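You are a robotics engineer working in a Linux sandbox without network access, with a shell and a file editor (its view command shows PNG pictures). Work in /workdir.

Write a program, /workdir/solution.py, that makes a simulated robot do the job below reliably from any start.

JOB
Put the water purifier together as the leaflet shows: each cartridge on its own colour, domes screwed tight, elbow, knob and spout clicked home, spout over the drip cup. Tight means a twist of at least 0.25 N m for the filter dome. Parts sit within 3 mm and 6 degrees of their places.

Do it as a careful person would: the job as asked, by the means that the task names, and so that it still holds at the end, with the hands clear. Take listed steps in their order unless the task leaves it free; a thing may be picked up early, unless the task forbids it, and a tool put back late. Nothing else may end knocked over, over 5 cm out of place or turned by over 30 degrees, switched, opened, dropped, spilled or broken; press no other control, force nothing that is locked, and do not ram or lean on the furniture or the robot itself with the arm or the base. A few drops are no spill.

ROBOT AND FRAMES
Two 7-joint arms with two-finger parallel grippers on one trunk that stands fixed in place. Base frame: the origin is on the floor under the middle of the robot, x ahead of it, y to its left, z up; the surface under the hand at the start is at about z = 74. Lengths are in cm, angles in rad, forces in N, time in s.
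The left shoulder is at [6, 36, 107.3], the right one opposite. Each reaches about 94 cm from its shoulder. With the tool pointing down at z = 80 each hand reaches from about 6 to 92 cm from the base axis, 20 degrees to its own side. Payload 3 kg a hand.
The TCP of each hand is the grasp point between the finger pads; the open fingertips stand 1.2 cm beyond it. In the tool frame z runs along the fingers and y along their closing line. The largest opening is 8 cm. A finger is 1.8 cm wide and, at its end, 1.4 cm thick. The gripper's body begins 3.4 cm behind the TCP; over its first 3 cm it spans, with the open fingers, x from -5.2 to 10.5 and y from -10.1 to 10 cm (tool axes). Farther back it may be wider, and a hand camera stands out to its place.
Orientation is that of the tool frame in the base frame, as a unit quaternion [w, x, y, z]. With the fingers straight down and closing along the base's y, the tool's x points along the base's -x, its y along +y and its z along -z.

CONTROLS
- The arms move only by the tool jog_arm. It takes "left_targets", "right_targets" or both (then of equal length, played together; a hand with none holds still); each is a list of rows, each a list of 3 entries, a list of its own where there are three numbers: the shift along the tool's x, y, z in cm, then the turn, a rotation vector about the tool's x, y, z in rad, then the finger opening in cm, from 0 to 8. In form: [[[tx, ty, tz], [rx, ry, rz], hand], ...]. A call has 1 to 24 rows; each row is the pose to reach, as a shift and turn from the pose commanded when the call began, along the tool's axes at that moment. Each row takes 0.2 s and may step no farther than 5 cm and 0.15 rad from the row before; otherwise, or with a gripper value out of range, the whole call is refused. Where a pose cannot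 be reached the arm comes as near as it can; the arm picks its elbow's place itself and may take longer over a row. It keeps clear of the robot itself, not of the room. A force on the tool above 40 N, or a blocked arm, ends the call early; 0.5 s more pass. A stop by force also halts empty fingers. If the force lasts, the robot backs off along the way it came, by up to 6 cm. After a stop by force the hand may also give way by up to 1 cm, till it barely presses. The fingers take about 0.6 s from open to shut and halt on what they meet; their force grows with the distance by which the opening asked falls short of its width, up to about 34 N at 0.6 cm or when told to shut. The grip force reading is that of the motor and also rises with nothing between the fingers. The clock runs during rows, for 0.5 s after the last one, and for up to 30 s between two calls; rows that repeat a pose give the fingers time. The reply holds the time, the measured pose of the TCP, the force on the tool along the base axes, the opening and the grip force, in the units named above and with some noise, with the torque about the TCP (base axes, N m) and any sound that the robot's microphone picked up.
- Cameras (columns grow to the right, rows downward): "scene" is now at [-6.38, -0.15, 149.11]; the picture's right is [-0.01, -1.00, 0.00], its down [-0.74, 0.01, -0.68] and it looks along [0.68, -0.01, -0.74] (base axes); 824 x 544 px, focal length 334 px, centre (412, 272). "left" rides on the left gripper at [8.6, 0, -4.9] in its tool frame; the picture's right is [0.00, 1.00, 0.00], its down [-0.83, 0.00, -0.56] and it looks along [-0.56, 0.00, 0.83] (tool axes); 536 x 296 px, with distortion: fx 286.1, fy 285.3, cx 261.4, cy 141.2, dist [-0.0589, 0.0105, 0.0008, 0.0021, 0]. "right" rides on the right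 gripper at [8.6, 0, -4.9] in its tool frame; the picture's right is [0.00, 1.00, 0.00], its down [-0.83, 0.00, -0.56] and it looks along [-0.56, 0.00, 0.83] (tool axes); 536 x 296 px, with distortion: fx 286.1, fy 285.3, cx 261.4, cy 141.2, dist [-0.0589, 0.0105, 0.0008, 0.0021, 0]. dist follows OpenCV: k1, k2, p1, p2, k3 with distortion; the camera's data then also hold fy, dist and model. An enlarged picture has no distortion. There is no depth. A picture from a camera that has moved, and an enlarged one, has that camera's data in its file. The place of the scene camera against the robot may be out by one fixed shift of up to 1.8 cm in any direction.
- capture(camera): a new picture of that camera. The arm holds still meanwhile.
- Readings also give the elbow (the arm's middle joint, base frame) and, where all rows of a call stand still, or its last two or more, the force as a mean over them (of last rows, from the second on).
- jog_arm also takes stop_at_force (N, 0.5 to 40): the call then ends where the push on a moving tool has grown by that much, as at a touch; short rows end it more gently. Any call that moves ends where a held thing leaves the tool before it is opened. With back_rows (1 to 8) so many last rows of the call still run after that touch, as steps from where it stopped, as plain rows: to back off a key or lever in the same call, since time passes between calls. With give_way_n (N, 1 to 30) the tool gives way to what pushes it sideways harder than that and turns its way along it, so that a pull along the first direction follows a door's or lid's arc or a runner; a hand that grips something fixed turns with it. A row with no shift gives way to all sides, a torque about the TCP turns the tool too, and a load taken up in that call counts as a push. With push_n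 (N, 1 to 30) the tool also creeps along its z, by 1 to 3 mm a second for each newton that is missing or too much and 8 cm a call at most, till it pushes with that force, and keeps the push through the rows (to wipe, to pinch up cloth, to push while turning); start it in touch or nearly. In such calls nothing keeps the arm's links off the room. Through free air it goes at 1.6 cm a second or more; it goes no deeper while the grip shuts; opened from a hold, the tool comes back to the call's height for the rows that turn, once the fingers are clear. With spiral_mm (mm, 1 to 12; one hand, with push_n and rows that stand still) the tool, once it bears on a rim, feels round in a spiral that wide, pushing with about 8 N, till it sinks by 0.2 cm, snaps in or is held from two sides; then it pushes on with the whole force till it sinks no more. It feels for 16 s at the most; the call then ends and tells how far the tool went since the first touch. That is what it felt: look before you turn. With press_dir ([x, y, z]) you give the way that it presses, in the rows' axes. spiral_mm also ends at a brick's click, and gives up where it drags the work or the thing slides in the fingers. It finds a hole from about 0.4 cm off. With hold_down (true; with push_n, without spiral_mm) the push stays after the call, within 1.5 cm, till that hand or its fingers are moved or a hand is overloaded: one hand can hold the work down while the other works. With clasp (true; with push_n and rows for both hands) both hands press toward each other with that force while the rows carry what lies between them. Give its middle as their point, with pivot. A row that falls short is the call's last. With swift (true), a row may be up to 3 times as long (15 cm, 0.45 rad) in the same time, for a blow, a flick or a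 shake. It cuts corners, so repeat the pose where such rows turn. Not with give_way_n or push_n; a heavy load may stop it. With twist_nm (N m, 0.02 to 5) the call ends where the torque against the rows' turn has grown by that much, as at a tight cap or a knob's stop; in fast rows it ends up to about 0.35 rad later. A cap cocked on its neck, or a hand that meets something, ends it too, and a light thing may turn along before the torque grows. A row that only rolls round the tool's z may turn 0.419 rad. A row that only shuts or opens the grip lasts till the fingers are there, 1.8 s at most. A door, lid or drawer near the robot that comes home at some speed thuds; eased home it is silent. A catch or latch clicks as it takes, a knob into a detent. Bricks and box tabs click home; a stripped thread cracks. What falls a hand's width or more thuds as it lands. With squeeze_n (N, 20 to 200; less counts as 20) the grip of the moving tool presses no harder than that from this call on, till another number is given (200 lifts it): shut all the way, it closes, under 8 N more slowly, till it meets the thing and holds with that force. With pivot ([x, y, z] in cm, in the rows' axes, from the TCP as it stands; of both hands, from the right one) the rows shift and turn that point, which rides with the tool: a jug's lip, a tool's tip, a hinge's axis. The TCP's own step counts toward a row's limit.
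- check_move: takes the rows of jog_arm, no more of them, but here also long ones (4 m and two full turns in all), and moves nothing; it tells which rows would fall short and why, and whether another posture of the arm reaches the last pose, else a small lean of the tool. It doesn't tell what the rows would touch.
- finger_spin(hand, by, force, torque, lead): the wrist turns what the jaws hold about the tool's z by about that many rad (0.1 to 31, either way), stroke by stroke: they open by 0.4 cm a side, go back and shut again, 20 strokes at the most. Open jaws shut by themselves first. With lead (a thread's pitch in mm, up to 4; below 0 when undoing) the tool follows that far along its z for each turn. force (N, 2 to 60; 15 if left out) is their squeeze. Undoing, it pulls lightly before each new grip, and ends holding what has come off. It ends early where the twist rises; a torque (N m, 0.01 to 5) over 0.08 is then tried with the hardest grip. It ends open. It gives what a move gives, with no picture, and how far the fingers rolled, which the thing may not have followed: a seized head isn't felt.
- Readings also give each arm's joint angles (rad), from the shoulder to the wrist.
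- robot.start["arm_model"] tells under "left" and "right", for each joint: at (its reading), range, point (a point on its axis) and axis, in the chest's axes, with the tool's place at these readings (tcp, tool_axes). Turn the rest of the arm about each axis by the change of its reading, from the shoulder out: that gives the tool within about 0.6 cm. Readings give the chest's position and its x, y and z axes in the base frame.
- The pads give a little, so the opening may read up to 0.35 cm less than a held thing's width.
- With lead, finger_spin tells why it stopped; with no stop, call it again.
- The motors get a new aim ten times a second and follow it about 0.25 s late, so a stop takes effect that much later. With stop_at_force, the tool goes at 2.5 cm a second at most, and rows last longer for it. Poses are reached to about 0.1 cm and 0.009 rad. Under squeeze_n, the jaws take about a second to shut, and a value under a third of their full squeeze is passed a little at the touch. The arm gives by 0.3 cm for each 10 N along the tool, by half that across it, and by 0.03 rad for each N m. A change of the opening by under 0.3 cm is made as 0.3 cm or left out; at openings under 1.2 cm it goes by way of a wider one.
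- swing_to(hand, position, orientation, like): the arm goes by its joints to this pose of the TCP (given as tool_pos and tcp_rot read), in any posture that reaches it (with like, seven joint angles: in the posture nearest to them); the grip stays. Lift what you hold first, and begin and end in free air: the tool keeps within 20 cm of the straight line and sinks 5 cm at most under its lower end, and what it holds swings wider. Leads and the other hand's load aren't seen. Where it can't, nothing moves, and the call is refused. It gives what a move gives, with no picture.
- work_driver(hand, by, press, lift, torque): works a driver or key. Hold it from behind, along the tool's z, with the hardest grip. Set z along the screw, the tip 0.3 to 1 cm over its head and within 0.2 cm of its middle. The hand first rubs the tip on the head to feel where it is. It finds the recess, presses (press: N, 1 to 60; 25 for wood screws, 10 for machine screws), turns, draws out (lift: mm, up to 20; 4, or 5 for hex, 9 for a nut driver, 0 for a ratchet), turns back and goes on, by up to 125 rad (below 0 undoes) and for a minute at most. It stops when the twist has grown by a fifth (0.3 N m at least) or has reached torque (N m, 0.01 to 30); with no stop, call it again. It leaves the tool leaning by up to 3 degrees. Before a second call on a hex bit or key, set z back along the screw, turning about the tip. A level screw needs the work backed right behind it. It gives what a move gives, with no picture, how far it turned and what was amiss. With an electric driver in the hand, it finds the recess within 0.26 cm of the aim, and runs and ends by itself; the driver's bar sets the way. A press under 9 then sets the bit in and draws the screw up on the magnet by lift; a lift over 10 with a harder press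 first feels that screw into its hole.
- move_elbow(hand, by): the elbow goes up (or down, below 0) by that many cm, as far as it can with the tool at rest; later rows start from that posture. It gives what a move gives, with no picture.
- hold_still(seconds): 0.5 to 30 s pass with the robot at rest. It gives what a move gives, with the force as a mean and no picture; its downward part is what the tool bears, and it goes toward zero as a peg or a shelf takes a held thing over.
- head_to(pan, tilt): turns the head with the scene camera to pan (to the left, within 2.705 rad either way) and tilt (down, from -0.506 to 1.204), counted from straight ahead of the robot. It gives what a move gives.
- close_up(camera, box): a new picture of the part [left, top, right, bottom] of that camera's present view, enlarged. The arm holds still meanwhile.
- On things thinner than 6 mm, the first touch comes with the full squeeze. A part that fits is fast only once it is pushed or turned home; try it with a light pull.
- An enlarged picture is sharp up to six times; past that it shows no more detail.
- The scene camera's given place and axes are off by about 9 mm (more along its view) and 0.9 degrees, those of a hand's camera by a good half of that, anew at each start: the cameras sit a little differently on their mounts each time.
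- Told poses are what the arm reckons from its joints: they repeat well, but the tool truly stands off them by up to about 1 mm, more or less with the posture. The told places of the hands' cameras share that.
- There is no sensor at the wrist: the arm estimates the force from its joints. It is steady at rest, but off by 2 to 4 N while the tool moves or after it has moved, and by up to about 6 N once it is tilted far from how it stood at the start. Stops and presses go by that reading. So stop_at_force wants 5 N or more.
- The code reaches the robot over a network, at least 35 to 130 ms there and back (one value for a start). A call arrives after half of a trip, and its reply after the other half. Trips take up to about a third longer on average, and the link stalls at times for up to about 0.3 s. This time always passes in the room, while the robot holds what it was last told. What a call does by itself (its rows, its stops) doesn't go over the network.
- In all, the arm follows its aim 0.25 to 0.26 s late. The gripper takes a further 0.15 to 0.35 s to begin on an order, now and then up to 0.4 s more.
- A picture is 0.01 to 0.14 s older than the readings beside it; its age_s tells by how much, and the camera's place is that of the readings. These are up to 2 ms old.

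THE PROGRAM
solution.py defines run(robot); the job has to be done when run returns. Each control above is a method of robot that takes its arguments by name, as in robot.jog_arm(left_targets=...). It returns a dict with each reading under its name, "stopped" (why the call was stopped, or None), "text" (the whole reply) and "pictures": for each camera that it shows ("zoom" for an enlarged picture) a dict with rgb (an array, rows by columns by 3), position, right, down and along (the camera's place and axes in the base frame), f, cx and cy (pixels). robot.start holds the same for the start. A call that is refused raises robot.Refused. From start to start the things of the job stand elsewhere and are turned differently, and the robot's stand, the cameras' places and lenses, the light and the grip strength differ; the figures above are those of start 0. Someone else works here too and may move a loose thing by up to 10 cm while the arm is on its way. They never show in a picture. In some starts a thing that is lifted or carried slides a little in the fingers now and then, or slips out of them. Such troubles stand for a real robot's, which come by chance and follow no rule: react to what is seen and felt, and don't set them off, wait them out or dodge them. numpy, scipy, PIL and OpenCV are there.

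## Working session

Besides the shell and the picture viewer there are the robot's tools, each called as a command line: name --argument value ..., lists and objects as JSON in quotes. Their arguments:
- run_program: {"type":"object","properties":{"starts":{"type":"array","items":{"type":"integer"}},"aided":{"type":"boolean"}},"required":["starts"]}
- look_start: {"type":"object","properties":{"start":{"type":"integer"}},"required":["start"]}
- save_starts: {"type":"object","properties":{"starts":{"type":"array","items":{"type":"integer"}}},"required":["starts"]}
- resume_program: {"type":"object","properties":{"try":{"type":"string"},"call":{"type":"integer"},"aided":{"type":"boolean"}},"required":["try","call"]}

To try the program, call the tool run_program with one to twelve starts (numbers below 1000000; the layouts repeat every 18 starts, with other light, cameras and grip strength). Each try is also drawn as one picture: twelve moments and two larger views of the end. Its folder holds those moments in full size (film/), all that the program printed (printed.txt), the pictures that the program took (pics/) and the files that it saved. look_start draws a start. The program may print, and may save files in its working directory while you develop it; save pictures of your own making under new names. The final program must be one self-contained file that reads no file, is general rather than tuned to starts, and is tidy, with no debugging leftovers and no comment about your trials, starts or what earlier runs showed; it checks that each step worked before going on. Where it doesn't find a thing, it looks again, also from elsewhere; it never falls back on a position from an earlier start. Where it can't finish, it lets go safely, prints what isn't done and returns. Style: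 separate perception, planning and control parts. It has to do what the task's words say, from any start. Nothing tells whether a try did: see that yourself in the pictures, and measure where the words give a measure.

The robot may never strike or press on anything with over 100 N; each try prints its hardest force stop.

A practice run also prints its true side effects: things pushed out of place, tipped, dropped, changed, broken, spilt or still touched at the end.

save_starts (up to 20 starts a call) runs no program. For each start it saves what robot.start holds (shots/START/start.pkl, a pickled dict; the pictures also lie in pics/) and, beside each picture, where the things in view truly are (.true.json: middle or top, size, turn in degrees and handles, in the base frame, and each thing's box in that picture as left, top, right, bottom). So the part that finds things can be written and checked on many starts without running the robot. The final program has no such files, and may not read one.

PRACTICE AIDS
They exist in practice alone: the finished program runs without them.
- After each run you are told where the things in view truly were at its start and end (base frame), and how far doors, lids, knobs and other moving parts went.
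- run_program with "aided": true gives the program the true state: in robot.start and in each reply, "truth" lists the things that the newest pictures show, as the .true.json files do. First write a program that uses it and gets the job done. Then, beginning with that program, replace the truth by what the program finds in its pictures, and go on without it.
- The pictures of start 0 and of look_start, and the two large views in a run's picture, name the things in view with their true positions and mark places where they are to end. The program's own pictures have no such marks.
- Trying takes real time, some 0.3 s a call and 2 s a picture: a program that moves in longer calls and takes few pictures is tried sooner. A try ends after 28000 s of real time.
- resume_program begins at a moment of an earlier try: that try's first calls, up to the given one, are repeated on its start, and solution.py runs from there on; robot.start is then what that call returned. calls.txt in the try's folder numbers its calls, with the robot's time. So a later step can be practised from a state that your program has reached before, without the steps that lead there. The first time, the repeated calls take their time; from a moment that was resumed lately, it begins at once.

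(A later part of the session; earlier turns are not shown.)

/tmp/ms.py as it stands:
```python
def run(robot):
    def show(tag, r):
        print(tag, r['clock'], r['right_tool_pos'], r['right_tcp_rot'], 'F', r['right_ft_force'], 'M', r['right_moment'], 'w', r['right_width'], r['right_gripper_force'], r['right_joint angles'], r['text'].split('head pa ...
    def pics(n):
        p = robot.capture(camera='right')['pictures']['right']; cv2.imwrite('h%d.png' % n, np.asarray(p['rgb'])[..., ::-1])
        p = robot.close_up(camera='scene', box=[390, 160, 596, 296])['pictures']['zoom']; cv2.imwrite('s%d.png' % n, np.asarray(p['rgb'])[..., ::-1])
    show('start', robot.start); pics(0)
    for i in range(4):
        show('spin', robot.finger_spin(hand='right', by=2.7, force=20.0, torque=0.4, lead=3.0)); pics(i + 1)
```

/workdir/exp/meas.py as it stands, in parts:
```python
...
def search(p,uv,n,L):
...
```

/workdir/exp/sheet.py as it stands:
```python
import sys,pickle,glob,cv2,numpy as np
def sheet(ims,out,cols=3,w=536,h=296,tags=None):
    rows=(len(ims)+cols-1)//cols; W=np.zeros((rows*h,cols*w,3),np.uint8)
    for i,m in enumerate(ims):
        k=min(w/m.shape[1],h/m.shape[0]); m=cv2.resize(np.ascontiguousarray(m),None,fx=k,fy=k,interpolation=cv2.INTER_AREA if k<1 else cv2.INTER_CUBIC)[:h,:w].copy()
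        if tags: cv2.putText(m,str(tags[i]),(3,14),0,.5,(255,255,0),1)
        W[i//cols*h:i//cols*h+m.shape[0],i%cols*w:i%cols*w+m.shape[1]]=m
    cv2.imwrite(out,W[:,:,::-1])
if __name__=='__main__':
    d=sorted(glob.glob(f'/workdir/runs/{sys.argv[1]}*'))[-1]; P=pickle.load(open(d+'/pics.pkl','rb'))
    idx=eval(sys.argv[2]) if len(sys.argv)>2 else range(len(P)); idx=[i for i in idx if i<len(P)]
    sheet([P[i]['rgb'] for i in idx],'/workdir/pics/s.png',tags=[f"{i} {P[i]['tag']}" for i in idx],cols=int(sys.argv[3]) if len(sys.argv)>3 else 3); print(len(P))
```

```bash
cd /workdir; grep -nE "grid" runs/034_start55/log.txt | cut -c1-130 | awk 'NR<12 || (NR%3==0)' | head -40; grep -nE "grid" runs/034_start70/log.txt | cut -c1-130 | head -10; python3 - <<'E'
import json,glob
for n in (1,16,0):
    d=json.load(open(glob.glob(f'/workdir/shots/{n}/pics/*scene.true.json')[0]))
    L=d if isinstance(d,list) else d.get('things',d)
    for t in L:
        if any(k in str(t.get('name','')) for k in ('grid','knob')): print(n,t)
E
```

```text
57: 161 find #33 drip grid 0.21 sh1.00 sn0.43 e1123497 [64.06, -38.44, 76.43] tilt 37 
63: 176 find #33 drip grid 0.16 sh1.00 sn0.46 e1012497 [63.99, -38.76, 76.43] tilt 36 
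66: 176 find #33 drip grid 0.17 sh1.00 sn0.36 e1012497 [64.05, -38.45, 76.42] tilt 36 
77: 230 find #37 drip grid 0.18 sh1.00 sn0.44 e1024497 [64.07, -38.44, 76.43] tilt 37 
81: 230 find #37 drip grid 0.18 sh1.00 sn0.43 e1013497 [64.05, -38.42, 76.45] tilt 36 
85: 230 find #37 drip grid 0.18 sh1.00 sn0.45 e1013497 [64.07, -38.43, 76.43] tilt 36 
88: 241 find #38 drip grid 0.17 sh0.40 sn0.42 e0731199 [64.53, -49.34, 75.08] tilt 1 
90: 241 find #38 drip grid 0.17 sh0.49 sn0.43 e1020399 [70.74, -20.96, 75.09] tilt 2 
92: 242 find #38 drip grid 0.16 sh0.49 sn0.39 e1010399 [70.75, -21.03, 75.06] tilt 2 
94: 242 find #38 drip grid 0.16 sh0.40 sn0.39 e1701199 [64.54, -49.29, 75.08] tilt 2 
96: 242 find #38 drip grid 0.15 sh0.39 sn0.37 e0331198 [63.75, -50.7, 75.07] tilt 1 
98: 243 find #38 drip grid 0.17 sh0.38 sn0.37 e0751198 [63.84, -51.8, 75.09] tilt 1 
105: 247 find #39 drip grid 0.17 sh0.42 sn0.47 e1300089 [98.59, -5.84, 75.08] tilt 1 
111: 248 find #39 drip grid 0.16 sh0.41 sn0.35 e0470099 [71.81, -17.22, 75.07] tilt 0 
118: 253 find #40 drip grid 0.14 sh0.60 sn0.42 e0020288 [83.0, -74.19, 75.07] tilt 1 
124: 254 find #40 drip grid 0.12 sh0.65 sn0.46 e0320189 [82.98, -73.66, 75.07] tilt 1 
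134: 260 find #41 drip grid 0.15 sh0.79 sn0.44 e2521168 [21.72, -42.98, 75.05] tilt 1 
144: 280 find #45 drip grid 0.14 sh0.79 sn0.44 e0302488 [22.1, -31.14, 75.08] tilt 2 
148: 289 find #46 drip grid 0.15 sh0.41 sn0.48 e0504099 [64.13, -51.85, 75.09] tilt 0 
151: 289 find #46 drip grid 0.16 sh0.34 sn0.38 e1002199 [64.23, -53.91, 75.07] tilt 1 
155: 295 find #47 drip grid 0.18 sh0.47 sn0.37 e1300189 [98.92, -4.73, 75.09] tilt 2 
158: 295 find #47 drip grid 0.17 sh0.49 sn0.43 e2104089 [98.01, -9.16, 75.07] tilt 2 
162: 302 find #48 drip grid 0.18 sh0.61 sn0.34 e4800179 [39.99, -31.86, 75.97] tilt 23 
165: 303 find #48 drip grid 0.17 sh0.49 sn0.40 e6022079 [63.82, -62.87, 75.06] tilt 3 
169: 312 find #49 drip grid 0.34 sh1.00 sn0.88 e2828297 [64.31, -31.93, 76.55] tilt 34 
174: 323 find #51 drip grid 0.28 sh1.00 sn0.88 e1808397 [64.63, -30.17, 76.59] tilt 34 
179: 331 find #53 drip grid 0.23 sh0.78 sn0.88 e3308297 [65.37, -27.05, 76.54] tilt 34 
183: 336 find #54 drip grid 0.18 sh0.28 sn0.40 e0380098 [71.89, -17.09, 75.08] tilt 0 
186: 336 find #54 drip grid 0.18 sh0.28 sn0.42 e0380098 [71.9, -17.08, 75.09] tilt 0 
190: 341 find #55 drip grid 0.12 sh0.64 sn0.51 e0021078 [73.9, -77.97, 75.04] tilt 3 
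193: 342 find #55 drip grid 0.12 sh0.64 sn0.48 e0021078 [73.88, -77.94, 75.06] tilt 2 
197: 349 find #56 drip grid 0.16 sh0.78 sn0.36 e2130577 [22.03, -47.27, 75.42] tilt 7 
200: 350 find #56 drip grid 0.17 sh0.50 sn0.44 e2300279 [42.71, -62.83, 75.07] tilt 2 
204: 358 find #57 drip grid 0.18 sh0.39 sn0.49 e0660099 [71.86, -17.31, 75.07] tilt 0 
207: 359 find #57 drip grid 0.19 sh0.41 sn0.55 e0560099 [71.85, -17.29, 75.09] tilt 0 
211: 365 find #58 drip grid 0.18 sh0.56 sn0.38 e3021397 [33.97, -19.97, 76.55] tilt 2 
214: 365 find #58 drip grid 0.18 sh0.55 sn0.37 e2021497 [33.95, -19.87, 76.58] tilt 2 
218: 372 find #59 drip grid 0.26 sh0.80 sn0.79 e3718188 [64.75, -7.45, 76.74] tilt 49 
221: 372 find #59 drip grid 0.25 sh0.81 sn0.80 e3718189 [64.88, -7.33, 76.72] tilt 49 
225: 378 find #60 drip grid 0.12 sh0.72 sn0.50 e1211078 [77.2, -78.16, 75.07] tilt 3 
50: 130 find #33 drip grid 0.37 sh1.00 sn0.57 e3453499 [47.76, -51.55, 75.08] tilt 2 
56: 163 find #33 drip grid 0.17 sh0.42 sn0.51 e2000299 [87.16, -10.53, 75.06] tilt 1 
57: 164 find #33 drip grid 0.20 sh0.50 sn0.54 e2080389 [88.44, -20.59, 75.07] tilt 0 
76: 243 find #43 drip grid 0.18 sh0.42 sn0.55 e2002299 [87.14, -10.53, 75.06] tilt 1 
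77: 243 find #43 drip grid 0.17 sh0.45 sn0.50 e2011199 [87.15, -10.51, 75.06] tilt 1 
78: 244 find #43 drip grid 0.17 sh0.45 sn0.50 e2011199 [87.11, -10.52, 75.08] tilt 1 
80: 250 find #44 drip grid 0.32 sh0.50 sn0.47 e3464798 [88.06, -19.66, 74.88] tilt 24 
81: 250 find #44 drip grid 0.25 sh0.41 sn0.35 e2060398 [88.89, -26.48, 75.09] tilt 1 
82: 250 find #44 drip grid 0.48 sh0.69 sn0.62 e8189997 [87.45, -19.67, 74.99] tilt 48 
85: 259 inspect #46 drip grid 0.44 sh0.89 sn0.55 e6347697 [86.96, -19.97, 75.38] tilt 57 
1 {'name': 'tap knob', 'centre': [22.3, -37.2, 75.0], 'size': [3.0, 2.9, 2.0], 'yaw': 178.0, 'tilt': 0, 'foot_top_z': [74.0, 76.0], 'box': [469, 314, 483, 331]}
16 {'name': 'drip grid', 'centre': [69.8, -51.9, 75.1], 'size': [5.4, 5.4, 2.2], 'yaw': -160.0, 'tilt': 0, 'foot_top_z': [74.0, 76.1], 'box': [505, 233, 522, 245]}
0 {'name': 'drip grid', 'centre': [69.6, -38.9, 75.1], 'size': [5.4, 5.4, 2.2], 'yaw': 124.0, 'tilt': 0, 'foot_top_z': [74.0, 76.1], 'box': [523, 251, 540, 264]}
```

```bash
cd /workdir; ls runs/034_start55 | head; grep -E "(inspect|find).*grid (0\.[4-9])" runs/034_start55/log.txt | cut -c1-130 | head -30; echo; grep -E "(inspect|find).*grid (0\.[4-9])" runs/034_start70/log.txt | cut -c1-130 | head -12; grep -E "SETBACK" runs/034_start70/log.txt | cut -c1-100
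```

```text
calls.txt
end.pkl
film
film.png
log.txt
m
pics
printed.txt
solution.py
v
3372 inspect #345 drip grid 0.43 sh1.00 sn0.60 e6535598 [55.28, -48.22, 77.81] tilt 96 
3399 inspect #349 drip grid 0.45 sh1.00 sn0.63 e6535698 [55.11, -48.16, 77.97] tilt 96 
3404 inspect #351 drip grid 0.44 sh1.00 sn0.62 e6535598 [55.22, -48.21, 77.79] tilt 96 
3431 inspect #355 drip grid 0.45 sh1.00 sn0.63 e6535698 [55.16, -48.17, 77.86] tilt 97 
3436 inspect #357 drip grid 0.43 sh1.00 sn0.61 e6535698 [55.28, -48.23, 77.89] tilt 97 
3511 inspect #367 drip grid 0.52 sh1.00 sn0.40 e6756698 [55.16, -48.33, 77.11] tilt 69 
3549 inspect #373 drip grid 0.45 sh0.99 sn0.35 e4736597 [55.23, -48.28, 76.65] tilt 65 
3728 inspect #392 drip grid 0.40 sh0.86 sn0.38 e4765379 [50.42, 17.88, 74.94] tilt 125 
3782 inspect #397 drip grid 0.40 sh0.80 sn0.70 e5718689 [82.75, -72.71, 75.1] tilt 130 
3822 inspect #401 drip grid 0.45 sh0.88 sn0.75 e6728789 [82.89, -72.56, 74.95] tilt 129 

 250 find #44 drip grid 0.48 sh0.69 sn0.62 e8189997 [87.45, -19.67, 74.99] tilt 48 
 259 inspect #46 drip grid 0.44 sh0.89 sn0.55 e6347697 [86.96, -19.97, 75.38] tilt 57 
 388 inspect #60 drip grid 0.42 sh0.91 sn0.72 e7138897 [86.97, -20.18, 75.48] tilt 55 
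 404 inspect #62 drip grid 0.42 sh0.53 sn0.57 e7608797 [88.03, -21.17, 74.55] tilt 49 
3745 inspect #375 drip grid 0.52 sh0.53 sn0.69 e8899996 [88.18, -23.1, 74.33] tilt 54 
3774 inspect #379 drip grid 0.44 sh0.55 sn0.71 e8609897 [87.76, -23.15, 73.9] tilt 76 
3800 inspect #383 drip grid 0.44 sh0.55 sn0.65 e6709897 [88.29, -23.27, 74.46] tilt 48 
3837 inspect #389 drip grid 0.51 sh0.51 sn0.68 e8799996 [88.53, -26.01, 74.3] tilt 54 
3868 inspect #393 drip grid 0.54 sh0.60 sn0.76 e8788897 [88.6, -25.59, 73.77] tilt 60 
3895 inspect #397 drip grid 0.53 sh0.60 sn0.71 e7888797 [88.69, -25.92, 73.65] tilt 59 
3903 inspect #399 drip grid 0.55 sh0.49 sn0.90 e8998998 [88.84, -25.94, 73.56] tilt 58 
3934 inspect #403 drip grid 0.49 sh0.46 sn0.78 e9798698 [89.02, -25.98, 73.45] tilt 56 
 359 SETBACK the drip grid is not where it was
1780 SETBACK the right hand did not get where it should (stopped in row 6 (right hand): the held thi
1954 SETBACK the right hand was stopped on its way: stopped in row 8 (right hand): the held thing le
3142 SETBACK the knob is not where it was
3746 SETBACK no drip grid can be taken to its place
3775 SETBACK no drip grid can be taken to its place
3812 SETBACK no drip grid can be taken to its place
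3838 SETBACK no drip grid can be taken to its place
3869 SETBACK no drip grid can be taken to its place
3904 SETBACK no drip grid can be taken to its place
3945 SETBACK no drip grid can be taken to its place
3983 SETBACK no drip grid can be taken to its place
```

```bash
cd /workdir; cat src/g_world.py
```

```text
# ======================================================================================
# Perception: what is known of the table and the things on it
# ======================================================================================

SURE, LIKELY = 0.5, 0.28      # scores of a match
SEAM = 0.3                    # width of the dark seam between the table and the wall
FIRST_DOUBT = 4.0             # how far off things may be before the cameras are calibrated


class Thing:
    """A part or a fixture at its pose."""

    def __init__(self, kind, frame, score=1.0):
        self.kind, self.pose, self.score = kind, frame, score
        self.home = None           # the step of the job by which it has been fitted

    @property
    def solids(self):
        return carried(self.pose, self.kind.shape.solids)

    @property
    def hull(self):
        return apply(self.pose, self.kind.shape.hull)

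    @property
    def centre(self):
        return apply(self.pose, self.kind.shape.centre)

    @property
    def rolls(self):
        return self.kind.shape.fold > 1 and abs(self.pose[2, 2]) < 0.3


def flat_grid(low, high, step, z=0.0):
    x, y = np.meshgrid(*(np.arange(low[i], high[i] + 1e-6, step) for i in (0, 1)), indexing="ij")
    return np.stack([x, y, np.full_like(x, z)], -1)


class World:
    def __init__(self):
        self.things = []
        self.table, self.table_bounds = pose((0, 0, TABLE_Z)), np.array([(20.0, -85.0), (115.0, 70.0)])
        self.walls, self.clutter = [], []
        self.paint = {}            # the colour round each neck
        self.mirages = []          # matches that a closer look did not bear out
        self.doubt = FIRST_DOUBT   # how far off all of this may be

    def all_of(self, *kinds):
        return [thing for thing in self.things if thing.kind in kinds]

    def the(self, kind):
        return next(iter(self.all_of(kind)), None)

    @property
    def parts(self):
        return self.all_of(*KIT)

    def missing(self):
        """The kinds of the kit, as often as a part of that kind is still to be found."""
        return [kind for index, kind in enumerate(KIT) if KIT[:index + 1].count(kind) > len(self.all_of(kind))]

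    def discard(self, part):
        self.things.remove(part)
        self.mirages.append(part)

    def doubt_all_under(self, thing):
        for part in self.parts:
            if norm((part.centre - thing.centre)[:2]) < 1.5:
                part.score = 0.0

    def move(self, thing, frame):
        """Gives a thing a new pose; the base takes along all that is fitted on it."""
        for part in self.parts if thing.kind is BASE else ():
            if part.home:
                part.pose = frame @ inverse(thing.pose) @ part.pose
        thing.pose = frame

    def solids(self, *without):
        return [solid for thing in self.things if thing not in without for solid in thing.solids]

    def obstacles(self, *without):
        """All that the robot has to keep clear of, but the table top."""
        return self.solids(*without) + self.walls + self.clutter

    def tall_obstacles(self):
        return self.walls + self.clutter + [solid for leaflet in self.all_of(LEAFLET) for solid in leaflet.solids]

    def table_top(self, height=0.0):
        return cuboid((self.table_bounds[0, 0] - 3, -200, -30), (200, 200, height), self.table)

    def slab(self, *without):
        """The table with the room that parts may take up on it."""
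        return self.table_top(self.ceiling(*without) - TABLE_Z)

    def ceiling(self, *without):
        """The height of the tallest part."""
        tops = [thing.hull[:, 2].max() for thing in self.parts if thing not in without]
        return max(tops + [TABLE_Z + DOME_HEIGHT])

    def holes(self):
        return [(thing, thing.pose @ hole) for kind, holes in ((BOARD, BOARD_HOLES), (BLOCK, BLOCK_HOLES))
                for thing in self.all_of(kind) for hole in holes]

    def table_points(self, step, margin=0.0):
        grid = flat_grid(self.table_bounds[0] + margin, self.table_bounds[1] - margin, step)
        return apply(self.table, grid.reshape(-1, 3))

    def overlap(self, kind, frames, *without):
        """How deep the inside of a part at these poses reaches into the known things."""
        inside = [solid.frame[:3, 3] for solid in kind.shape.solids if solid.frame[2, 3] > 0]
        points = apply(frames, kind.shape.hull if kind is RING else np.array(inside))
        depths = [-distances(solid, points).min(-1) for solid in self.solids(*without)]
        return np.max(depths + [np.zeros(frames.shape[:-2])], 0)


class Ground:
    """The heights of the fixtures' tops over the table."""
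    CELL, CORNER = 0.2, np.array([-10.0, -120.0])
    SLOPES = np.array(list(itertools.product((0, -1, 1), repeat=2)))

    def __init__(self, world):
        self.heights = np.zeros((1100, 800), np.float32)
        boxes = [solid for thing in world.all_of(BASE, BOARD, BLOCK) for solid in thing.solids]
        for corners in sorted(map(hull_points, boxes), key=lambda corners: corners[:, 2].max()):
            outline = cv2.convexHull(np.round((corners[:, :2] - self.CORNER) / self.CELL).astype(np.int32))
            cv2.fillConvexPoly(self.heights, outline, float(corners[:, 2].max() - TABLE_Z))

    def rested(self, shape, frame, spots):
        """A rest pose set down on each spot of the table, lifted and tipped where it comes to lie on a fixture."""
        frames, balance = pose(spots) @ frame, apply(frame, shape.balance)
        hull = apply(frame, shape.hull)
        hull = hull[np.argsort(hull[:, 2])]
        feet = hull[np.unique(np.round(hull[:, :2] * 3.5 / shape.size), axis=0, return_index=True)[1]]
        cells = np.round((spots[:, None, :2] + feet[:, :2] - self.CORNER) / self.CELL).astype(int)
        needed = self.heights[cells[..., 1].clip(0, 1099), cells[..., 0].clip(0, 799)] - feet[:, 2]
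        some = np.nonzero(needed.max(1) > 0.1)[0]
        if len(some):
            slopes, rows = np.zeros((len(some), 2)), np.arange(len(some))
            for step in (0.25, 0.15, 0.08, 0.04):
                tried = slopes[:, None] + step * self.SLOPES
                lifts = (needed[some, None] - tried @ (feet - balance)[:, :2].T).max(-1)
                slopes = tried[rows, lifts.argmin(1)]
            steps = np.column_stack([0 * slopes, lifts.min(1), slopes[:, 1], -slopes[:, 0], 0 * rows])
            frames[some] = nudged(frames[some], steps, spots[some] + balance)
        return frames


def colour_mask(view, colour, reach):
    """At half size, how much the picture has of the colour within so many pixels. Metal shows by its edges."""
    if COLOURS[colour] == "metal":
        return view.edge_map(reach).max(0)[1::2, 1::2] / np.float32(255)
    return cv2.dilate(likeness(view, view.tones[1::2, 1::2], colour), np.ones((int(reach / 2) + 1,) * 2, np.uint8))


def rough_guesses(kind, rests, view, spots, step, ground=None, count=20000):
    """The rest poses on the spots at which the view has most of the kind's colours."""
    shape, scale = kind.shape, view.scale_at(spots.mean(0))
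    probes = shape.skin[spread_over(14, len(shape.skin))]
    colours, which = np.unique(probes[:, 3].astype(int), return_inverse=True)
    masks = np.stack([colour_mask(view, colour, 0.8 * step * scale) for colour in colours])
    masks = np.maximum(masks, 0.5 * SHEEN[colours, None, None])
    amount = cv2.blur(masks.max(0) - masks.min(), (int(0.75 * shape.size * scale) + 1,) * 2)
    found = []
    for rest in rests:
        row, column, _ = view.cells(*view.project(spots + apply(rest, shape.centre)))
        near = spots[amount[row // 2 - 1, column // 2 - 1] > 0.05]
        for frame in kind.headings(rest, min(0.25, 1.4 * step / shape.size)) @ rest:
            frames = ground.rested(shape, frame, near) if ground else pose(near) @ frame
            row, column, seen = view.cells(*view.project(apply(frames, probes[:, :3])))
            values = np.where(seen, masks[which, row // 2 - 1, column // 2 - 1], 0.4).mean(1) * (seen.mean(1) > 0.3)
            best = np.argsort(-values)[:min(np.sum(values > 0.5), count // 8)]
            found.append((values[best], near[best], frames[best]))
    values, places, frames = (np.concatenate(column) for column in zip(*found))
    patches = np.floor(places / (4 * step)) @ (1e6, 1e3, 1)
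    order = np.lexsort((-values - 0.02 * RANDOM.random(len(values)), patches))
    rank = np.arange(len(order)) - np.searchsorted(patches[order], patches[order])
    return frames[order[np.argsort((rank + 3) / values[order] ** 4)[:count]]]


def fixture_spread(kind):
    step = 0.08 * kind.shape.size
    return np.array([0.6 * step, 0.6 * step, 0.03, 0, 0, 0.07])


def find_fixture(world, kind, view):
    """Looks for the base, the leaflet or a piece of wood, and enters it or its new pose."""
    view.cover(claimed=[solid for thing in world.things if thing.kind not in KIT + [kind] for solid in thing.solids])
    spots, base = world.table_points(max(0.08 * kind.shape.size, 0.6)), world.the(BASE)
    if base is not None:
        spots = spots[norm(spots - base.centre) < (15 if kind is BASE else 45)]
    guesses = rough_guesses(kind, kind.rests, view, spots, 0.08 * kind.shape.size)
    if kind is LEAFLET:
        guesses = guesses[guesses[:, 0, 2] < -0.5]
    if len(guesses):
        match = best_fit(kind.shape, guesses, [view], fixture_spread(kind), count=6)
        log_match("fixture", kind, match, [view])  # DEV
        if match.score > 0.22 and world.the(kind):
            world.move(world.the(kind), match.pose)
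            world.the(kind).score = 1.0
        elif match.score > 0.22:
            world.things.append(Thing(kind, match.pose))
    return world.the(kind)


def find_table(world, view):
    """Fits the table's outline. Walls are taken to stand along its edges, but for the front one."""
    grid = flat_grid((5, -110), (135, 90), 0.5, TABLE_Z).reshape(-1, 3)
    tones, seen = view.cover(claimed=world.solids()).tones_at(grid)
    worth = np.where(seen, likeness(view, tones, COLOURS.index("table")) - 0.4, -0.02)

    def outline(heading):
        places = grid[:, :2] @ turn(heading * EZ)[:2, :2]
        bounds, total = np.array([(45.0, -15.0), (75.0, 25.0)]), 0
        for axis in (0, 1, 0, 1):
            within = (places[:, 1 - axis] > bounds[0, 1 - axis]) & (places[:, 1 - axis] < bounds[1, 1 - axis])
            sums = np.cumsum(np.bincount(((places[within, axis] + 200) * 4).astype(int), worth[within], 1600))
            last = np.argmax(sums - np.minimum.accumulate(sums))
            first = np.argmin(sums[:last + 1])
            bounds[:, axis], total = np.array([first + 1, last + 1]) / 4 - 200, sums[last] - sums[first]
        return total, heading, bounds

    heading = max(outline(heading)[:2] for heading in np.arange(-0.6, 0.6, 0.04))[1]
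    _, heading, bounds = max((outline(heading + change) for change in np.arange(-0.04, 0.04, 0.004)), key=lambda o: o[0])
    world.table, world.table_bounds = pose((0, 0, TABLE_Z)) @ spin(heading), bounds
    (_, right), (back, left) = bounds
    world.walls = [cuboid((-100, right - 30, -30), (back + 30, right, 150), world.table),
                   cuboid((back, right - 30, -30), (back + 30, left + 100, 150), world.table)]


def fit_wall(world, view):
    """Puts the side wall exactly on the line where the table's hue ends."""
    (front, right), (back, _) = world.table_bounds
    grid = flat_grid((front + 2, right - 3), (back - 5, right + 2), 0.05)[::8]
    tones, seen = view.cover(claimed=world.solids()).tones_at(apply(world.table, grid))
    hues = cv2.blur(tones[..., 1:] * (1, 4), (3, 5))
    steps = np.minimum(norm(np.roll(hues, 3, 1) - np.roll(hues, -3, 1)), 0.4)
    steps *= cv2.erode(seen.astype(np.uint8), np.ones((5, 9), np.uint8))
    ends = np.array(list(itertools.product(range(5, grid.shape[1] - 5), repeat=2)))
    lines = np.round(np.linspace(*ends.T, len(grid))).astype(int)
    first, last = ends[np.take_along_axis(steps, lines, 1).sum(0).argmax()]
    along = grid[-1, last] - grid[0, first]
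    seam = world.table @ pose(grid[0, first]) @ spin(np.arctan2(along[1], along[0]))
    world.walls[0] = cuboid((-150, -30, -30), (150, -SEAM, 150), seam)


def resting_fit(kind, guesses, views, count=4):
    """The best match near the rest poses; the part is taken to lie otherwise only if that fits much better."""
    sway = min(0.2, 0.8 / kind.shape.size)
    match = best_fit(kind.shape, guesses, views, (0.3, 0.3, 0.02, 0.1 * sway, 0.1 * sway, 0.12), count)
    for _ in range(3 if match.score > 0.2 else 0):
        leaning = best_fit(kind.shape, match.pose[None], views, (0.25, 0.25, 0.25, sway, sway, 0.1))
        if leaning.score < 1.1 * match.score:
            break
        match = leaning
    return match


def find_parts(world, view, fallen=False):
    """Looks for the parts that are missing, the clearest first, and enters them."""
    step, base, ground, guesses = 0.5, world.the(BASE), Ground(world), {}
    spots = world.table_points(step, -1.0)
    spots = spots[(norm(spots - base.centre) < 70) & (np.abs(view.project(spots)[0] - (view.width / 2, view.height / 2))
                                                      < (0.6 * view.width, 0.7 * view.height)).all(1)]
    spots = spots[fallen | (distances(base.solids[0], spots + EZ) > 0.5)]
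    for least in (SURE, (SURE + LIKELY) / 2, LIKELY) if len(spots) else ():
        for kind in world.missing():
            claimed = [solid for part in world.parts for solid in part.solids]
            claimed += [cylinder(1.3, -1.4, 0, base.pose @ ELBOW_SOCKET)]
            claimed += clutter_in(world, view) if kind in (GRID, SPOUT) else []
            view.cover(world.solids(*world.parts) + world.walls, claimed)
            if kind not in guesses:
                frames = [rough_guesses(kind, kind.rests if fallen else kind.usual_rests, view, spots, step, ground)]
                frames += [hole @ kind.headings(tilted(90), 0.12) for _, hole in world.holes() * kind.plug]
                frames = np.concatenate(frames)
                values = scores(kind.shape, frames, [view], 0.4)[0] if len(frames) else np.zeros(0)
                guesses[kind] = frames[np.argsort(-values)[:1500]]
            frames = guesses[kind][world.overlap(kind, guesses[kind]) < 0.3]
            for other in world.all_of(kind) + [mirage for mirage in world.mirages if mirage.kind is kind]:
                frames = frames[norm(apply(frames, kind.shape.centre) - other.centre) > 2.0]
            if len(frames):
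                match = resting_fit(kind, frames, [view], 6)
                log_match("find", kind, match, [view])  # DEV
                if match.score > least and match.share > 0.4 and world.overlap(kind, match.pose) < 0.5:
                    world.things.append(Thing(kind, match.pose, match.score * (1 - kind.shape.blur)))


def local_fit(world, thing, views):
    """The best match for a part near where it is thought to be, however it rests."""
    kind, shape, ground = thing.kind, thing.kind.shape, Ground(world)
    sway = min(0.25, 0.8 / shape.size)
    free = best_fit(shape, thing.pose[None], views, (0.3, 0.3, 0.25, sway, sway, sway))
    spots = flat_grid(thing.centre - 1.2, thing.centre + 1.2, 0.4, TABLE_Z).reshape(-1, 3)
    choices = [(free.score / 1.1, free)]
    for rests, odds in ((kind.usual_rests, 1.0), (kind.rests[len(kind.usual_rests):], 0.7)):
        guesses = [ground.rested(shape, frame, spots) for rest in rests
                   for frame in kind.headings(rest, min(0.25, 0.7 / shape.size)) @ rest]
        guesses += [hole @ kind.headings(tilted(90), 0.08) for _, hole in world.holes() * (kind.plug and odds == 1)
                    if norm(hole[:3, 3] - thing.pose[:3, 3]) < 3]
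        if guesses:
            match = resting_fit(kind, np.concatenate(guesses), views)
            choices.append((match.score * odds, match))
    return max(choices, key=lambda choice: choice[0])[1]


def held_fit(shape, frame, view):
    """The match of a part between the pads, which let it shift along them and turn about their closing line."""
    spread = np.array([0.12, 0.04, 0.12, 0.015, 0.04, 0.015])
    slides = [(x, 0, z, 0, tip, 0) for x in np.arange(-1, 1.1, 0.25) for z in np.arange(-0.5, 1.3, 0.25)
              for tip in np.arange(-0.3, 0.31, 0.05)]
    return wary_fit(shape, frame, nudged(frame, np.array(slides), np.zeros(3)), [view], spread, spread * (5, 1, 5, 1, 5, 1))


def seated_fit(shape, place, views):
    """The match of a part that should sit at a place, but may stand higher, beside it or askew."""
    shifts = np.vstack([flat_grid((-1.2, -1.2), (1.2, 1.2), 0.3, z).reshape(-1, 3) for z in np.arange(0, 2, 0.3)])
    sway = min(0.2, 0.6 / shape.size)
    askew = best_fit(shape, pose(shifts) @ place, views, (0.25, 0.25, 0.25, sway, sway, sway)).pose
    return wary_fit(shape, place, np.array([askew]), views, np.repeat([0.12, 0.02], 3), np.repeat([0.6, sway], 3))


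def clutter_in(world, view):
    """Boxes round what else the view shows on the table."""
    step = 1.0
    grid = flat_grid(world.table_bounds[0] + 2, world.table_bounds[1] + (-2, 30), step)
    tones, seen = view.cover(claimed=world.solids()).tones_at(apply(world.table, grid))
    foreign = (seen & (likeness(view, tones, COLOURS.index("table")) < 0.3)).astype(np.uint8)
    foreign = cv2.morphologyEx(cv2.morphologyEx(foreign, cv2.MORPH_CLOSE, np.ones((3, 3), np.uint8)),
                               cv2.MORPH_OPEN, np.ones((6, 6), np.uint8))
    count, labels = cv2.connectedComponents(foreign)
    boxes = []
    for label in range(1, count):
        points = grid[labels == label]
        height = 5.0 if len(points) * step ** 2 < 1000 else 28.0
        for front in np.arange(points[:, 0].min(), points[:, 0].max(), 10):
            strip = points[(points[:, 0] >= front) & (points[:, 0] <= front + 10)]
            boxes.append(cuboid(strip.min(0) - (1, 1, 0), strip.max(0) + (0, 0, height), world.table))
    return boxes
```

```bash
cd /workdir; cat src/e_fit.py; cat exp/ms.py
```

```text
# ======================================================================================
# Perception: matching shapes to pictures
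# ======================================================================================

# Lowest and highest brightness, warmth and greenness of each colour, counted from the table's.
TONE_RANGES = {
    "white": ((0.25, -0.6, 0.06), (3.0, -0.1, 0.2)),
    "black": ((-5.0, -0.7, 0.04), (-0.42, 0.15, 0.2)),
    "slate": ((-5.0, -0.7, 0.04), (0.3, 0.15, 0.2)),
    "orange": ((-2.0, 0.5, -0.22), (1.0, 3.0, 0.04)),
    "blue": ((-2.0, -4.0, 0.08), (0.7, -0.9, 1.0)),
    "red": ((-2.0, 0.3, -1.0), (0.7, 2.0, -0.26)),
    "deck": ((0.3, -0.8, 0.08), (1.2, -0.48, 0.2)),
    "wood": ((-0.1, 0.0, 0.055), (0.7, 0.6, 0.13)),
    "metal": ((-2.0, -0.6, 0.08), (2.0, 0.3, 0.3)),
    "glass": ((-0.6, -0.65, 0.06), (0.5, -0.15, 0.25)),
    "felt": ((-0.25, -0.52, 0.06), (0.85, 0.05, 0.15)),
    "table": ((-0.9, -0.2, -0.05), (0.35, 0.3, 0.025)),
}
TONE_LOW, TONE_HIGH = (np.array([TONE_RANGES[colour][end] for colour in COLOURS], np.float32) for end in (0, 1))
SHEEN = np.float32([{"metal": 0.7, "glass": 0.5, "white": 0.2}.get(colour, 0) for colour in COLOURS])   # takes any tone
TONE_SLACK = np.array([0.25, 0.12, 0.035], np.float32)

GROUPS = np.r_[np.arange(0, EDGE_COUNT + 1, 16), EDGE_COUNT + SKIN_COUNT, EDGE_COUNT + SKIN_COUNT + HALO_COUNT]

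Match = namedtuple("Match", "pose score share")       # share: how much of the shape was in sight
Sightings = namedtuple("Sightings", "view points planes weights")
RANDOM = np.random.default_rng(0)


def likeness(view, tones, colours):
    """How well tones from the view fit colours (given by their numbers), from 0 to 1."""
    tones = tones - view.table_tone
    outside = np.maximum(TONE_LOW[colours] - tones, tones - TONE_HIGH[colours]) / TONE_SLACK
    return np.clip(1 - np.maximum(np.maximum(outside[..., 0], outside[..., 1]), outside[..., 2]), 0, 1)


def evidence(shape, poses, view, tolerance):
    """For each pose the support by each sector of the edges, by skin and by halo, and the share of each that is in sight."""
    template, poses = shape.as_seen(poses, view.eye)
    local = (inverse(view.frame) @ poses).astype(np.float32)
    points = local[:, :3, :3] @ template.points + local[:, :3, 3:]
    tangents = local[:, :3, :3] @ template.tangents
    depth = np.maximum(points[:, 2], 1e-3)
    flat = points[:, :2] / depth[:, None]
    row, column, seen = view.cells(np.moveaxis(flat, 1, 2) * np.float32(view.f) + view.middle.astype(np.float32), depth)
    run = tangents[:, :2] - flat[:, :, :EDGE_COUNT] * tangents[:, 2:]
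    way = np.round(np.arctan2(run[:, 1], run[:, 0]) * (EDGE_WAYS / np.pi)).astype(np.int32) % EDGE_WAYS
    edges = view.edge_map(np.hypot(tolerance, shape.blur) * view.f / np.median(local[:, 2, 3].clip(5)))
    support = np.empty(seen.shape, np.float32)
    support[:, :EDGE_COUNT] = edges[way, row[:, :EDGE_COUNT], column[:, :EDGE_COUNT]] / np.float32(255)
    support[:, EDGE_COUNT:] = likeness(view, view.tones[row[:, EDGE_COUNT:], column[:, EDGE_COUNT:]], template.colours)
    support[:, EDGE_COUNT:] = np.maximum(np.abs(support[:, EDGE_COUNT:] - (np.arange(SKIN_COUNT + HALO_COUNT) >= SKIN_COUNT)),
                                         SHEEN[template.colours])
    return np.stack([np.add.reduceat(values, GROUPS[:-1], 1, np.float32) / np.diff(GROUPS) for values in (support * seen, seen)])


def scores(shape, poses, views, tolerance):
    """How well each pose fits the views (0 to 1), and how much of the shape the best view has in sight."""
    total, share = np.zeros((2, len(poses), len(GROUPS) - 1)), np.zeros(len(poses))
    for view, start in itertools.product(views, range(0, len(poses), 2000)):
        some = np.s_[start:start + 2000]
        found = evidence(shape, poses[some], view, tolerance)
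        total[:, some] += found
        share[some] = np.maximum(share[some], found[1, :, :-2].mean(1))
    doubt = 0.08 * len(views) + 0.3 * (1 - share[:, None])
    *sectors, skin, halo = ((total[0] + doubt * (0.3, 0.3, 0.3, 0.3, 0.3, 0.4, 0.7)) / (total[1] + doubt)).T
    edges = np.exp(np.mean(np.log(np.add(sectors, 0.03)), 0)) - 0.03
    return edges * (0.15 + 0.85 * skin) * (0.6 + 0.4 * halo), share


def distinct(shape, poses, values, count, apart):
    """The best poses that differ from each other by that much at some point of the shape."""
    probes = shape.centre + shape.size * np.array([EZ, -EZ] + ([] if shape.fold > 1 else [EX]))
    order = np.argsort(-values)
    marks, chosen = apply(poses[order], probes), []
    while len(order) and len(chosen) < count:
        chosen.append(order[0])
        keep = norm(marks - marks[0]).max(1) > apart
        order, marks = order[keep], marks[keep]
    return poses[chosen]


def climb(shape, poses, views, spread, tolerances, crowd=100):
    """Improves each pose by sampling round it; the spread gives shifts and turns along the base's axes."""
    spread = np.asarray(spread, float)
    centres = apply(poses, shape.centre)[:, None]
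    mean, sigma = np.zeros((len(poses), 1, 6)), np.tile(spread, (len(poses), 1, 1))
    rows, best = np.arange(len(poses))[:, None], np.zeros((len(poses), 1, 6))
    for tolerance in tolerances:
        steps = np.concatenate([best, mean, mean + sigma * RANDOM.normal(size=(len(poses), crowd, 6))], 1)
        tried = nudged(poses[:, None], steps, centres)
        values = scores(shape, tried.reshape(-1, 4, 4), views, tolerance)[0]
        values = values.reshape(steps.shape[:2]) * (1 - 0.004 * np.sum((steps / (spread + 1e-9)) ** 2, -1))
        order = np.argsort(-values, 1)
        elite = steps[rows, order[:, :crowd // 10]]
        best, mean = elite[:, :1], elite.mean(1, keepdims=True)
        sigma = 0.75 * elite.std(1, keepdims=True) + 0.2 * sigma
    return tried[rows[:, 0], order[:, 0]]


def sightings(shape, frame, view, reach):
    """Finds the shape's edges in the view, within reach of where the pose puts them."""
    edges = shape.outline(apply(inverse(frame), view.eye))
    edges = edges[(edges[:, 6] > 0) & view.shows(apply(frame, edges[:, :3]))]
    if len(edges) < 6:
        return Sightings(view, np.zeros((0, 3)), np.zeros((0, 3)), np.zeros(0))
    pixels, depth = view.project(apply(frame, edges[:, :3]))
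    along = unit(view.project(apply(frame, edges[:, :3] + 0.01 * edges[:, 3:6]))[0] - pixels)
    across, scale = along[:, ::-1] * (1, -1), view.f / np.median(depth)
    span = max(2.0, reach * scale)
    offsets, profile = np.arange(-span - 1, span + 1.01, 0.5), 0
    for shift in (-2, -1, 0, 1, 2):
        grid = (pixels[:, None] + offsets[:, None] * across[:, None] + shift * along[:, None]).astype(np.float32)
        profile += cv2.remap(view.contrast, grid[..., 0], grid[..., 1], cv2.INTER_LINEAR, None, cv2.BORDER_REPLICATE)
    slope = norm(profile[:, 2:] - profile[:, :-2]) / 5
    before, crest, after = slope[:, :-2], slope[:, 1:-1], slope[:, 2:]
    merit = np.sqrt(crest) * np.exp(-(offsets[2:-2] / span) ** 2) * ((crest >= after) & (crest > before))
    pick = np.arange(len(edges)), merit.argmax(1)
    fine = 0.25 * (before - after)[pick] / np.minimum((before - 2 * crest + after)[pick], -1e-9)
    found = pixels + (offsets[2:-2][pick[1]] + np.clip(fine, -0.5, 0.5))[:, None] * across
    planes = unit(np.cross(np.column_stack([(found - view.middle) / view.f, np.ones(len(found))]),
                           np.column_stack([along, np.zeros(len(found))])))
    weights = ramp(crest[pick], 0.012, 0.05) * (merit[pick] > 0)
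    return Sightings(view, edges[:, :3], planes, weights / (0.02 + 0.6 / scale) ** 2 * min(1, 50 / len(edges)))


def misses(frame, seen):
    """By how many cm the shape's edges miss the edges that were seen."""
    return np.sum(apply(inverse(seen.view.frame) @ frame, seen.points) * seen.planes, -1)


def offset_of(frame, reference, centre):
    """The shift of the centre and the turn that lead from the reference to the pose."""
    return np.r_[apply(frame, centre) - apply(reference, centre), turn_vector(frame[:3, :3] @ reference[:3, :3].T)]


def misplacement(shape, frame, place):
    """The shift and the turn by which a pose is off a place, leaving out turns that do not matter."""
    return offset_of(unspun(frame, place) if shape.fold > 1 else frame, place, shape.centre)


def adjust(shape, frame, all_seen, prior, spread, tolerance, camera=None):
    """The pose that best explains the sightings; with a camera, its mount's error is found as well."""
    stiffness = 1 / np.maximum(np.r_[spread, camera.mount_spread if camera else np.zeros(6)], 1e-5) ** 2
    for softness in (3, 2, 1, 1):
        centre = apply(frame, shape.centre)
        drift = offset_of(camera.mount_error, np.eye(4), np.zeros(3)) if camera else np.zeros(6)
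        normal, pull = np.diag(stiffness), -stiffness * np.r_[offset_of(frame, prior, shape.centre), drift]
        for seen in all_seen:
            points, planes = apply(frame, seen.points), seen.planes @ seen.view.frame[:3, :3].T
            told_points, told_planes = (vectors @ seen.view.told[:3, :3] for vectors in (points - seen.view.eye, planes))
            mine = seen.view.camera is camera
            rows = np.hstack([planes, np.cross(points - centre, planes),
                              -told_planes * mine, -np.cross(told_points, told_planes) * mine])
            miss = misses(frame, seen)
            weights = seen.weights / (1 + (miss / (softness * max(tolerance, 0.7 / seen.view.scale_at(centre)))) ** 2) ** 2
            normal, pull = normal + rows.T @ (rows * weights[:, None]), pull - rows.T @ (weights * miss)
        step = np.linalg.solve(normal, pull)
        frame = nudged(frame, step[:6], centre)
        if camera:
            camera.mount_error = nudged(camera.mount_error, step[6:])
    return frame


def refine(shape, frame, views, spread, prior=None, reaches=(0.25, 0.15, 0.08, 0.06), camera=None):
    """Fits the pose finely to the edges in the views; it may stray from the prior by about the spread."""
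    prior = frame if prior is None else prior
    for reach in reaches:
        all_seen = [sightings(shape, frame, view, reach) for view in views]
        frame = adjust(shape, frame, all_seen, prior, spread, reach / 3, camera)
    return frame


def edge_misses(shape, frame, view, reach):
    """By how many cm each edge of the shape misses an edge in the view; endless where there is none."""
    seen = sightings(shape, frame, view, reach)
    return np.where(seen.weights > 0, np.abs(misses(frame, seen)), np.inf)


def snugness(shape, frame, views):
    """The share of the shape's edges that lie right on an edge in the views."""
    hits = np.concatenate([edge_misses(shape, frame, view, 0.25) < max(0.05 + shape.blur / 4, 0.8 / view.scale_at(frame[:3, 3]))
                           for view in views])
    return hits.mean() if len(hits) else 0.0


def closeness(shape, frame, views):
    """Like snugness, but fine enough to tell two good fits apart."""
    offsets = np.concatenate([edge_misses(shape, frame, view, 0.15) for view in views]) / (0.03 + shape.blur / 15)
    return np.mean(1 / (1 + offsets ** 2)) if len(offsets) else 0.0


def judged(shape, frame, views, tolerance=0.1):
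    score, share = scores(shape, frame[None], views, tolerance)
    return Match(frame, float(score[0]), float(share[0]))


def best_fit(shape, guesses, views, spread, count=4):
    """The best match that grows from the best few of the guesses, which may be off by the spread."""
    coarse = max(1.2 * spread[0], 0.15)
    values = scores(shape, guesses, views, coarse)[0]
    tolerances = np.geomspace(coarse, 0.12, 5 if coarse < 0.6 else 7)
    starts = climb(shape, distinct(shape, guesses, values, count, 0.6 + 0.1 * shape.size), views, spread, tolerances)
    values = scores(shape, starts, views, 0.12)[0]
    fits = [refine(shape, start, views, 1.5 * np.asarray(spread)) for start in starts[values >= 0.8 * values.max()]]
    return max((judged(shape, frame, views) for frame in fits), key=lambda match: match.score)


def wary_fit(shape, expected, guesses, views, spread, widest):
    """The match near the expected pose, unless one that grows from the guesses fits the edges clearly better."""
    starts = distinct(shape, guesses, scores(shape, guesses, views, 0.15)[0], 8, 0.3)
    fits = [refine(shape, expected, views, spread)] + [refine(shape, start, views, widest, expected) for start in (expected, *starts)]
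    worths = [closeness(shape, fit, views) - 0.06 * norm(misplacement(shape, fit, expected) * (1, 1, 1, 5, 5, 5)) for fit in fits]
    worths[0] += 0.07
    return judged(shape, fits[np.argmax(worths)], views)


def borne_out(shape, match, views):
    """Whether close views bear a match out."""
    return match.score + snugness(shape, match.pose, views) > 0.82
"contact sheet of a run's match pictures: ms.py rundir regex [last n]"
import sys,glob,re,cv2,numpy as np
from sheet import sheet
fs=[f for d in sys.argv[1].split(',') for f in sorted(glob.glob(f'/workdir/runs/{d}*/m/*.jpg')) if re.search(sys.argv[2],f.split('/')[-1])]
fs=fs[-int(sys.argv[3]):] if len(sys.argv)>3 else fs[:24]
sheet([cv2.imread(f)[...,::-1].copy() for f in fs],'/workdir/pics/s.png',min(6,len(fs)),300,300); print(len(fs))
```

```bash
cd /workdir/exp; python3 - <<'E'
import glob,re,cv2
from sheet import sheet
fs=[f for d,r in (('034_start55','inspect_(345|367|392|397)_grid'),('034_start70','inspect_(046|062|399)_grid|find_033_grid')) for f in sorted(glob.glob(f'/workdir/runs/{d}/m/*.jpg')) if re.search(r,f)]
sheet([cv2.imread(f)[...,::-1].copy() for f in fs],'/workdir/pics/s.png',6,260,260); print(len(fs))
E
sed -n 44,100p ../runs/034_start70/log.txt | grep -E "find|inspect" | cut -c1-110 | head -40
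```

```text
15
 128 find #33 hose elbow 0.45 sh1.00 sn0.76 e6755579 [63.4, 1.46, 74.94] tilt 90 
 128 find #33 stopper 0.59 sh1.00 sn0.91 e8837799 [81.12, -25.89, 75.32] tilt 1 
 128 find #33 stopper 0.61 sh1.00 sn0.82 e9547699 [44.02, -30.86, 75.31] tilt 1 
 129 find #33 stopper 0.62 sh1.00 sn0.88 e8847799 [61.88, -51.44, 75.32] tilt 1 
 129 find #33 knob 0.54 sh1.00 sn0.94 e7395899 [77.91, -51.61, 74.98] tilt 1 
 129 find #33 drip cup 0.48 sh1.00 sn0.82 e3676599 [46.96, -50.83, 74.92] tilt 0 
 130 find #33 drip grid 0.37 sh1.00 sn0.57 e3453499 [47.76, -51.55, 75.08] tilt 2 
 162 find #33 spout 0.69 sh1.00 sn0.81 e9889989 [67.42, 18.06, 75.36] tilt 99 
 162 find #33 filter dome 0.41 sh0.97 sn0.74 e5564489 [76.17, -39.8, 76.8] tilt 91 
 162 find #33 filter dome 0.39 sh0.96 sn0.63 e5446589 [64.22, -37.13, 76.82] tilt 91 
 163 find #33 hose elbow 0.43 sh1.00 sn0.77 e6755579 [63.34, 1.46, 75.0] tilt 89 
 163 find #33 drip cup 0.50 sh1.00 sn0.82 e3686599 [46.99, -50.85, 74.89] tilt 0 
 163 find #33 drip grid 0.17 sh0.42 sn0.51 e2000299 [87.16, -10.53, 75.06] tilt 1 
 164 find #33 drip grid 0.20 sh0.50 sn0.54 e2080389 [88.44, -20.59, 75.07] tilt 0 
 194 inspect #35 spout 0.73 sh1.00 sn0.89 e9898989 [67.46, 18.09, 75.36] tilt 99 
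 215 inspect #37 filter dome 0.52 sh1.00 sn0.62 e7546899 [76.43, -39.88, 76.76] tilt 91 
 223 inspect #39 filter dome 0.57 sh1.00 sn0.64 e7676789 [64.46, -37.26, 76.75] tilt 91 
 233 inspect #41 hose elbow 0.54 sh1.00 sn0.91 e9999859 [63.31, 1.45, 74.94] tilt 90 
 243 inspect #43 drip cup 0.60 sh1.00 sn0.89 e8998885 [47.13, -51.03, 74.91] tilt 0 
 243 find #43 drip grid 0.18 sh0.42 sn0.55 e2002299 [87.14, -10.53, 75.06] tilt 1 
 243 find #43 drip grid 0.17 sh0.45 sn0.50 e2011199 [87.15, -10.51, 75.06] tilt 1 
 244 find #43 drip grid 0.17 sh0.45 sn0.50 e2011199 [87.11, -10.52, 75.08] tilt 1 
 250 find #44 drip grid 0.32 sh0.50 sn0.47 e3464798 [88.06, -19.66, 74.88] tilt 24 
 250 find #44 drip grid 0.25 sh0.41 sn0.35 e2060398 [88.89, -26.48, 75.09] tilt 1 
 250 find #44 drip grid 0.48 sh0.69 sn0.62 e8189997 [87.45, -19.67, 74.99] tilt 48 
 259 inspect #46 drip grid 0.44 sh0.89 sn0.55 e6347697 [86.96, -19.97, 75.38] tilt 57 
 290 inspect #48 black cartridge 0.76 sh1.00 sn0.93 e9898999 [80.86, -13.21, 78.27] tilt 0 
```

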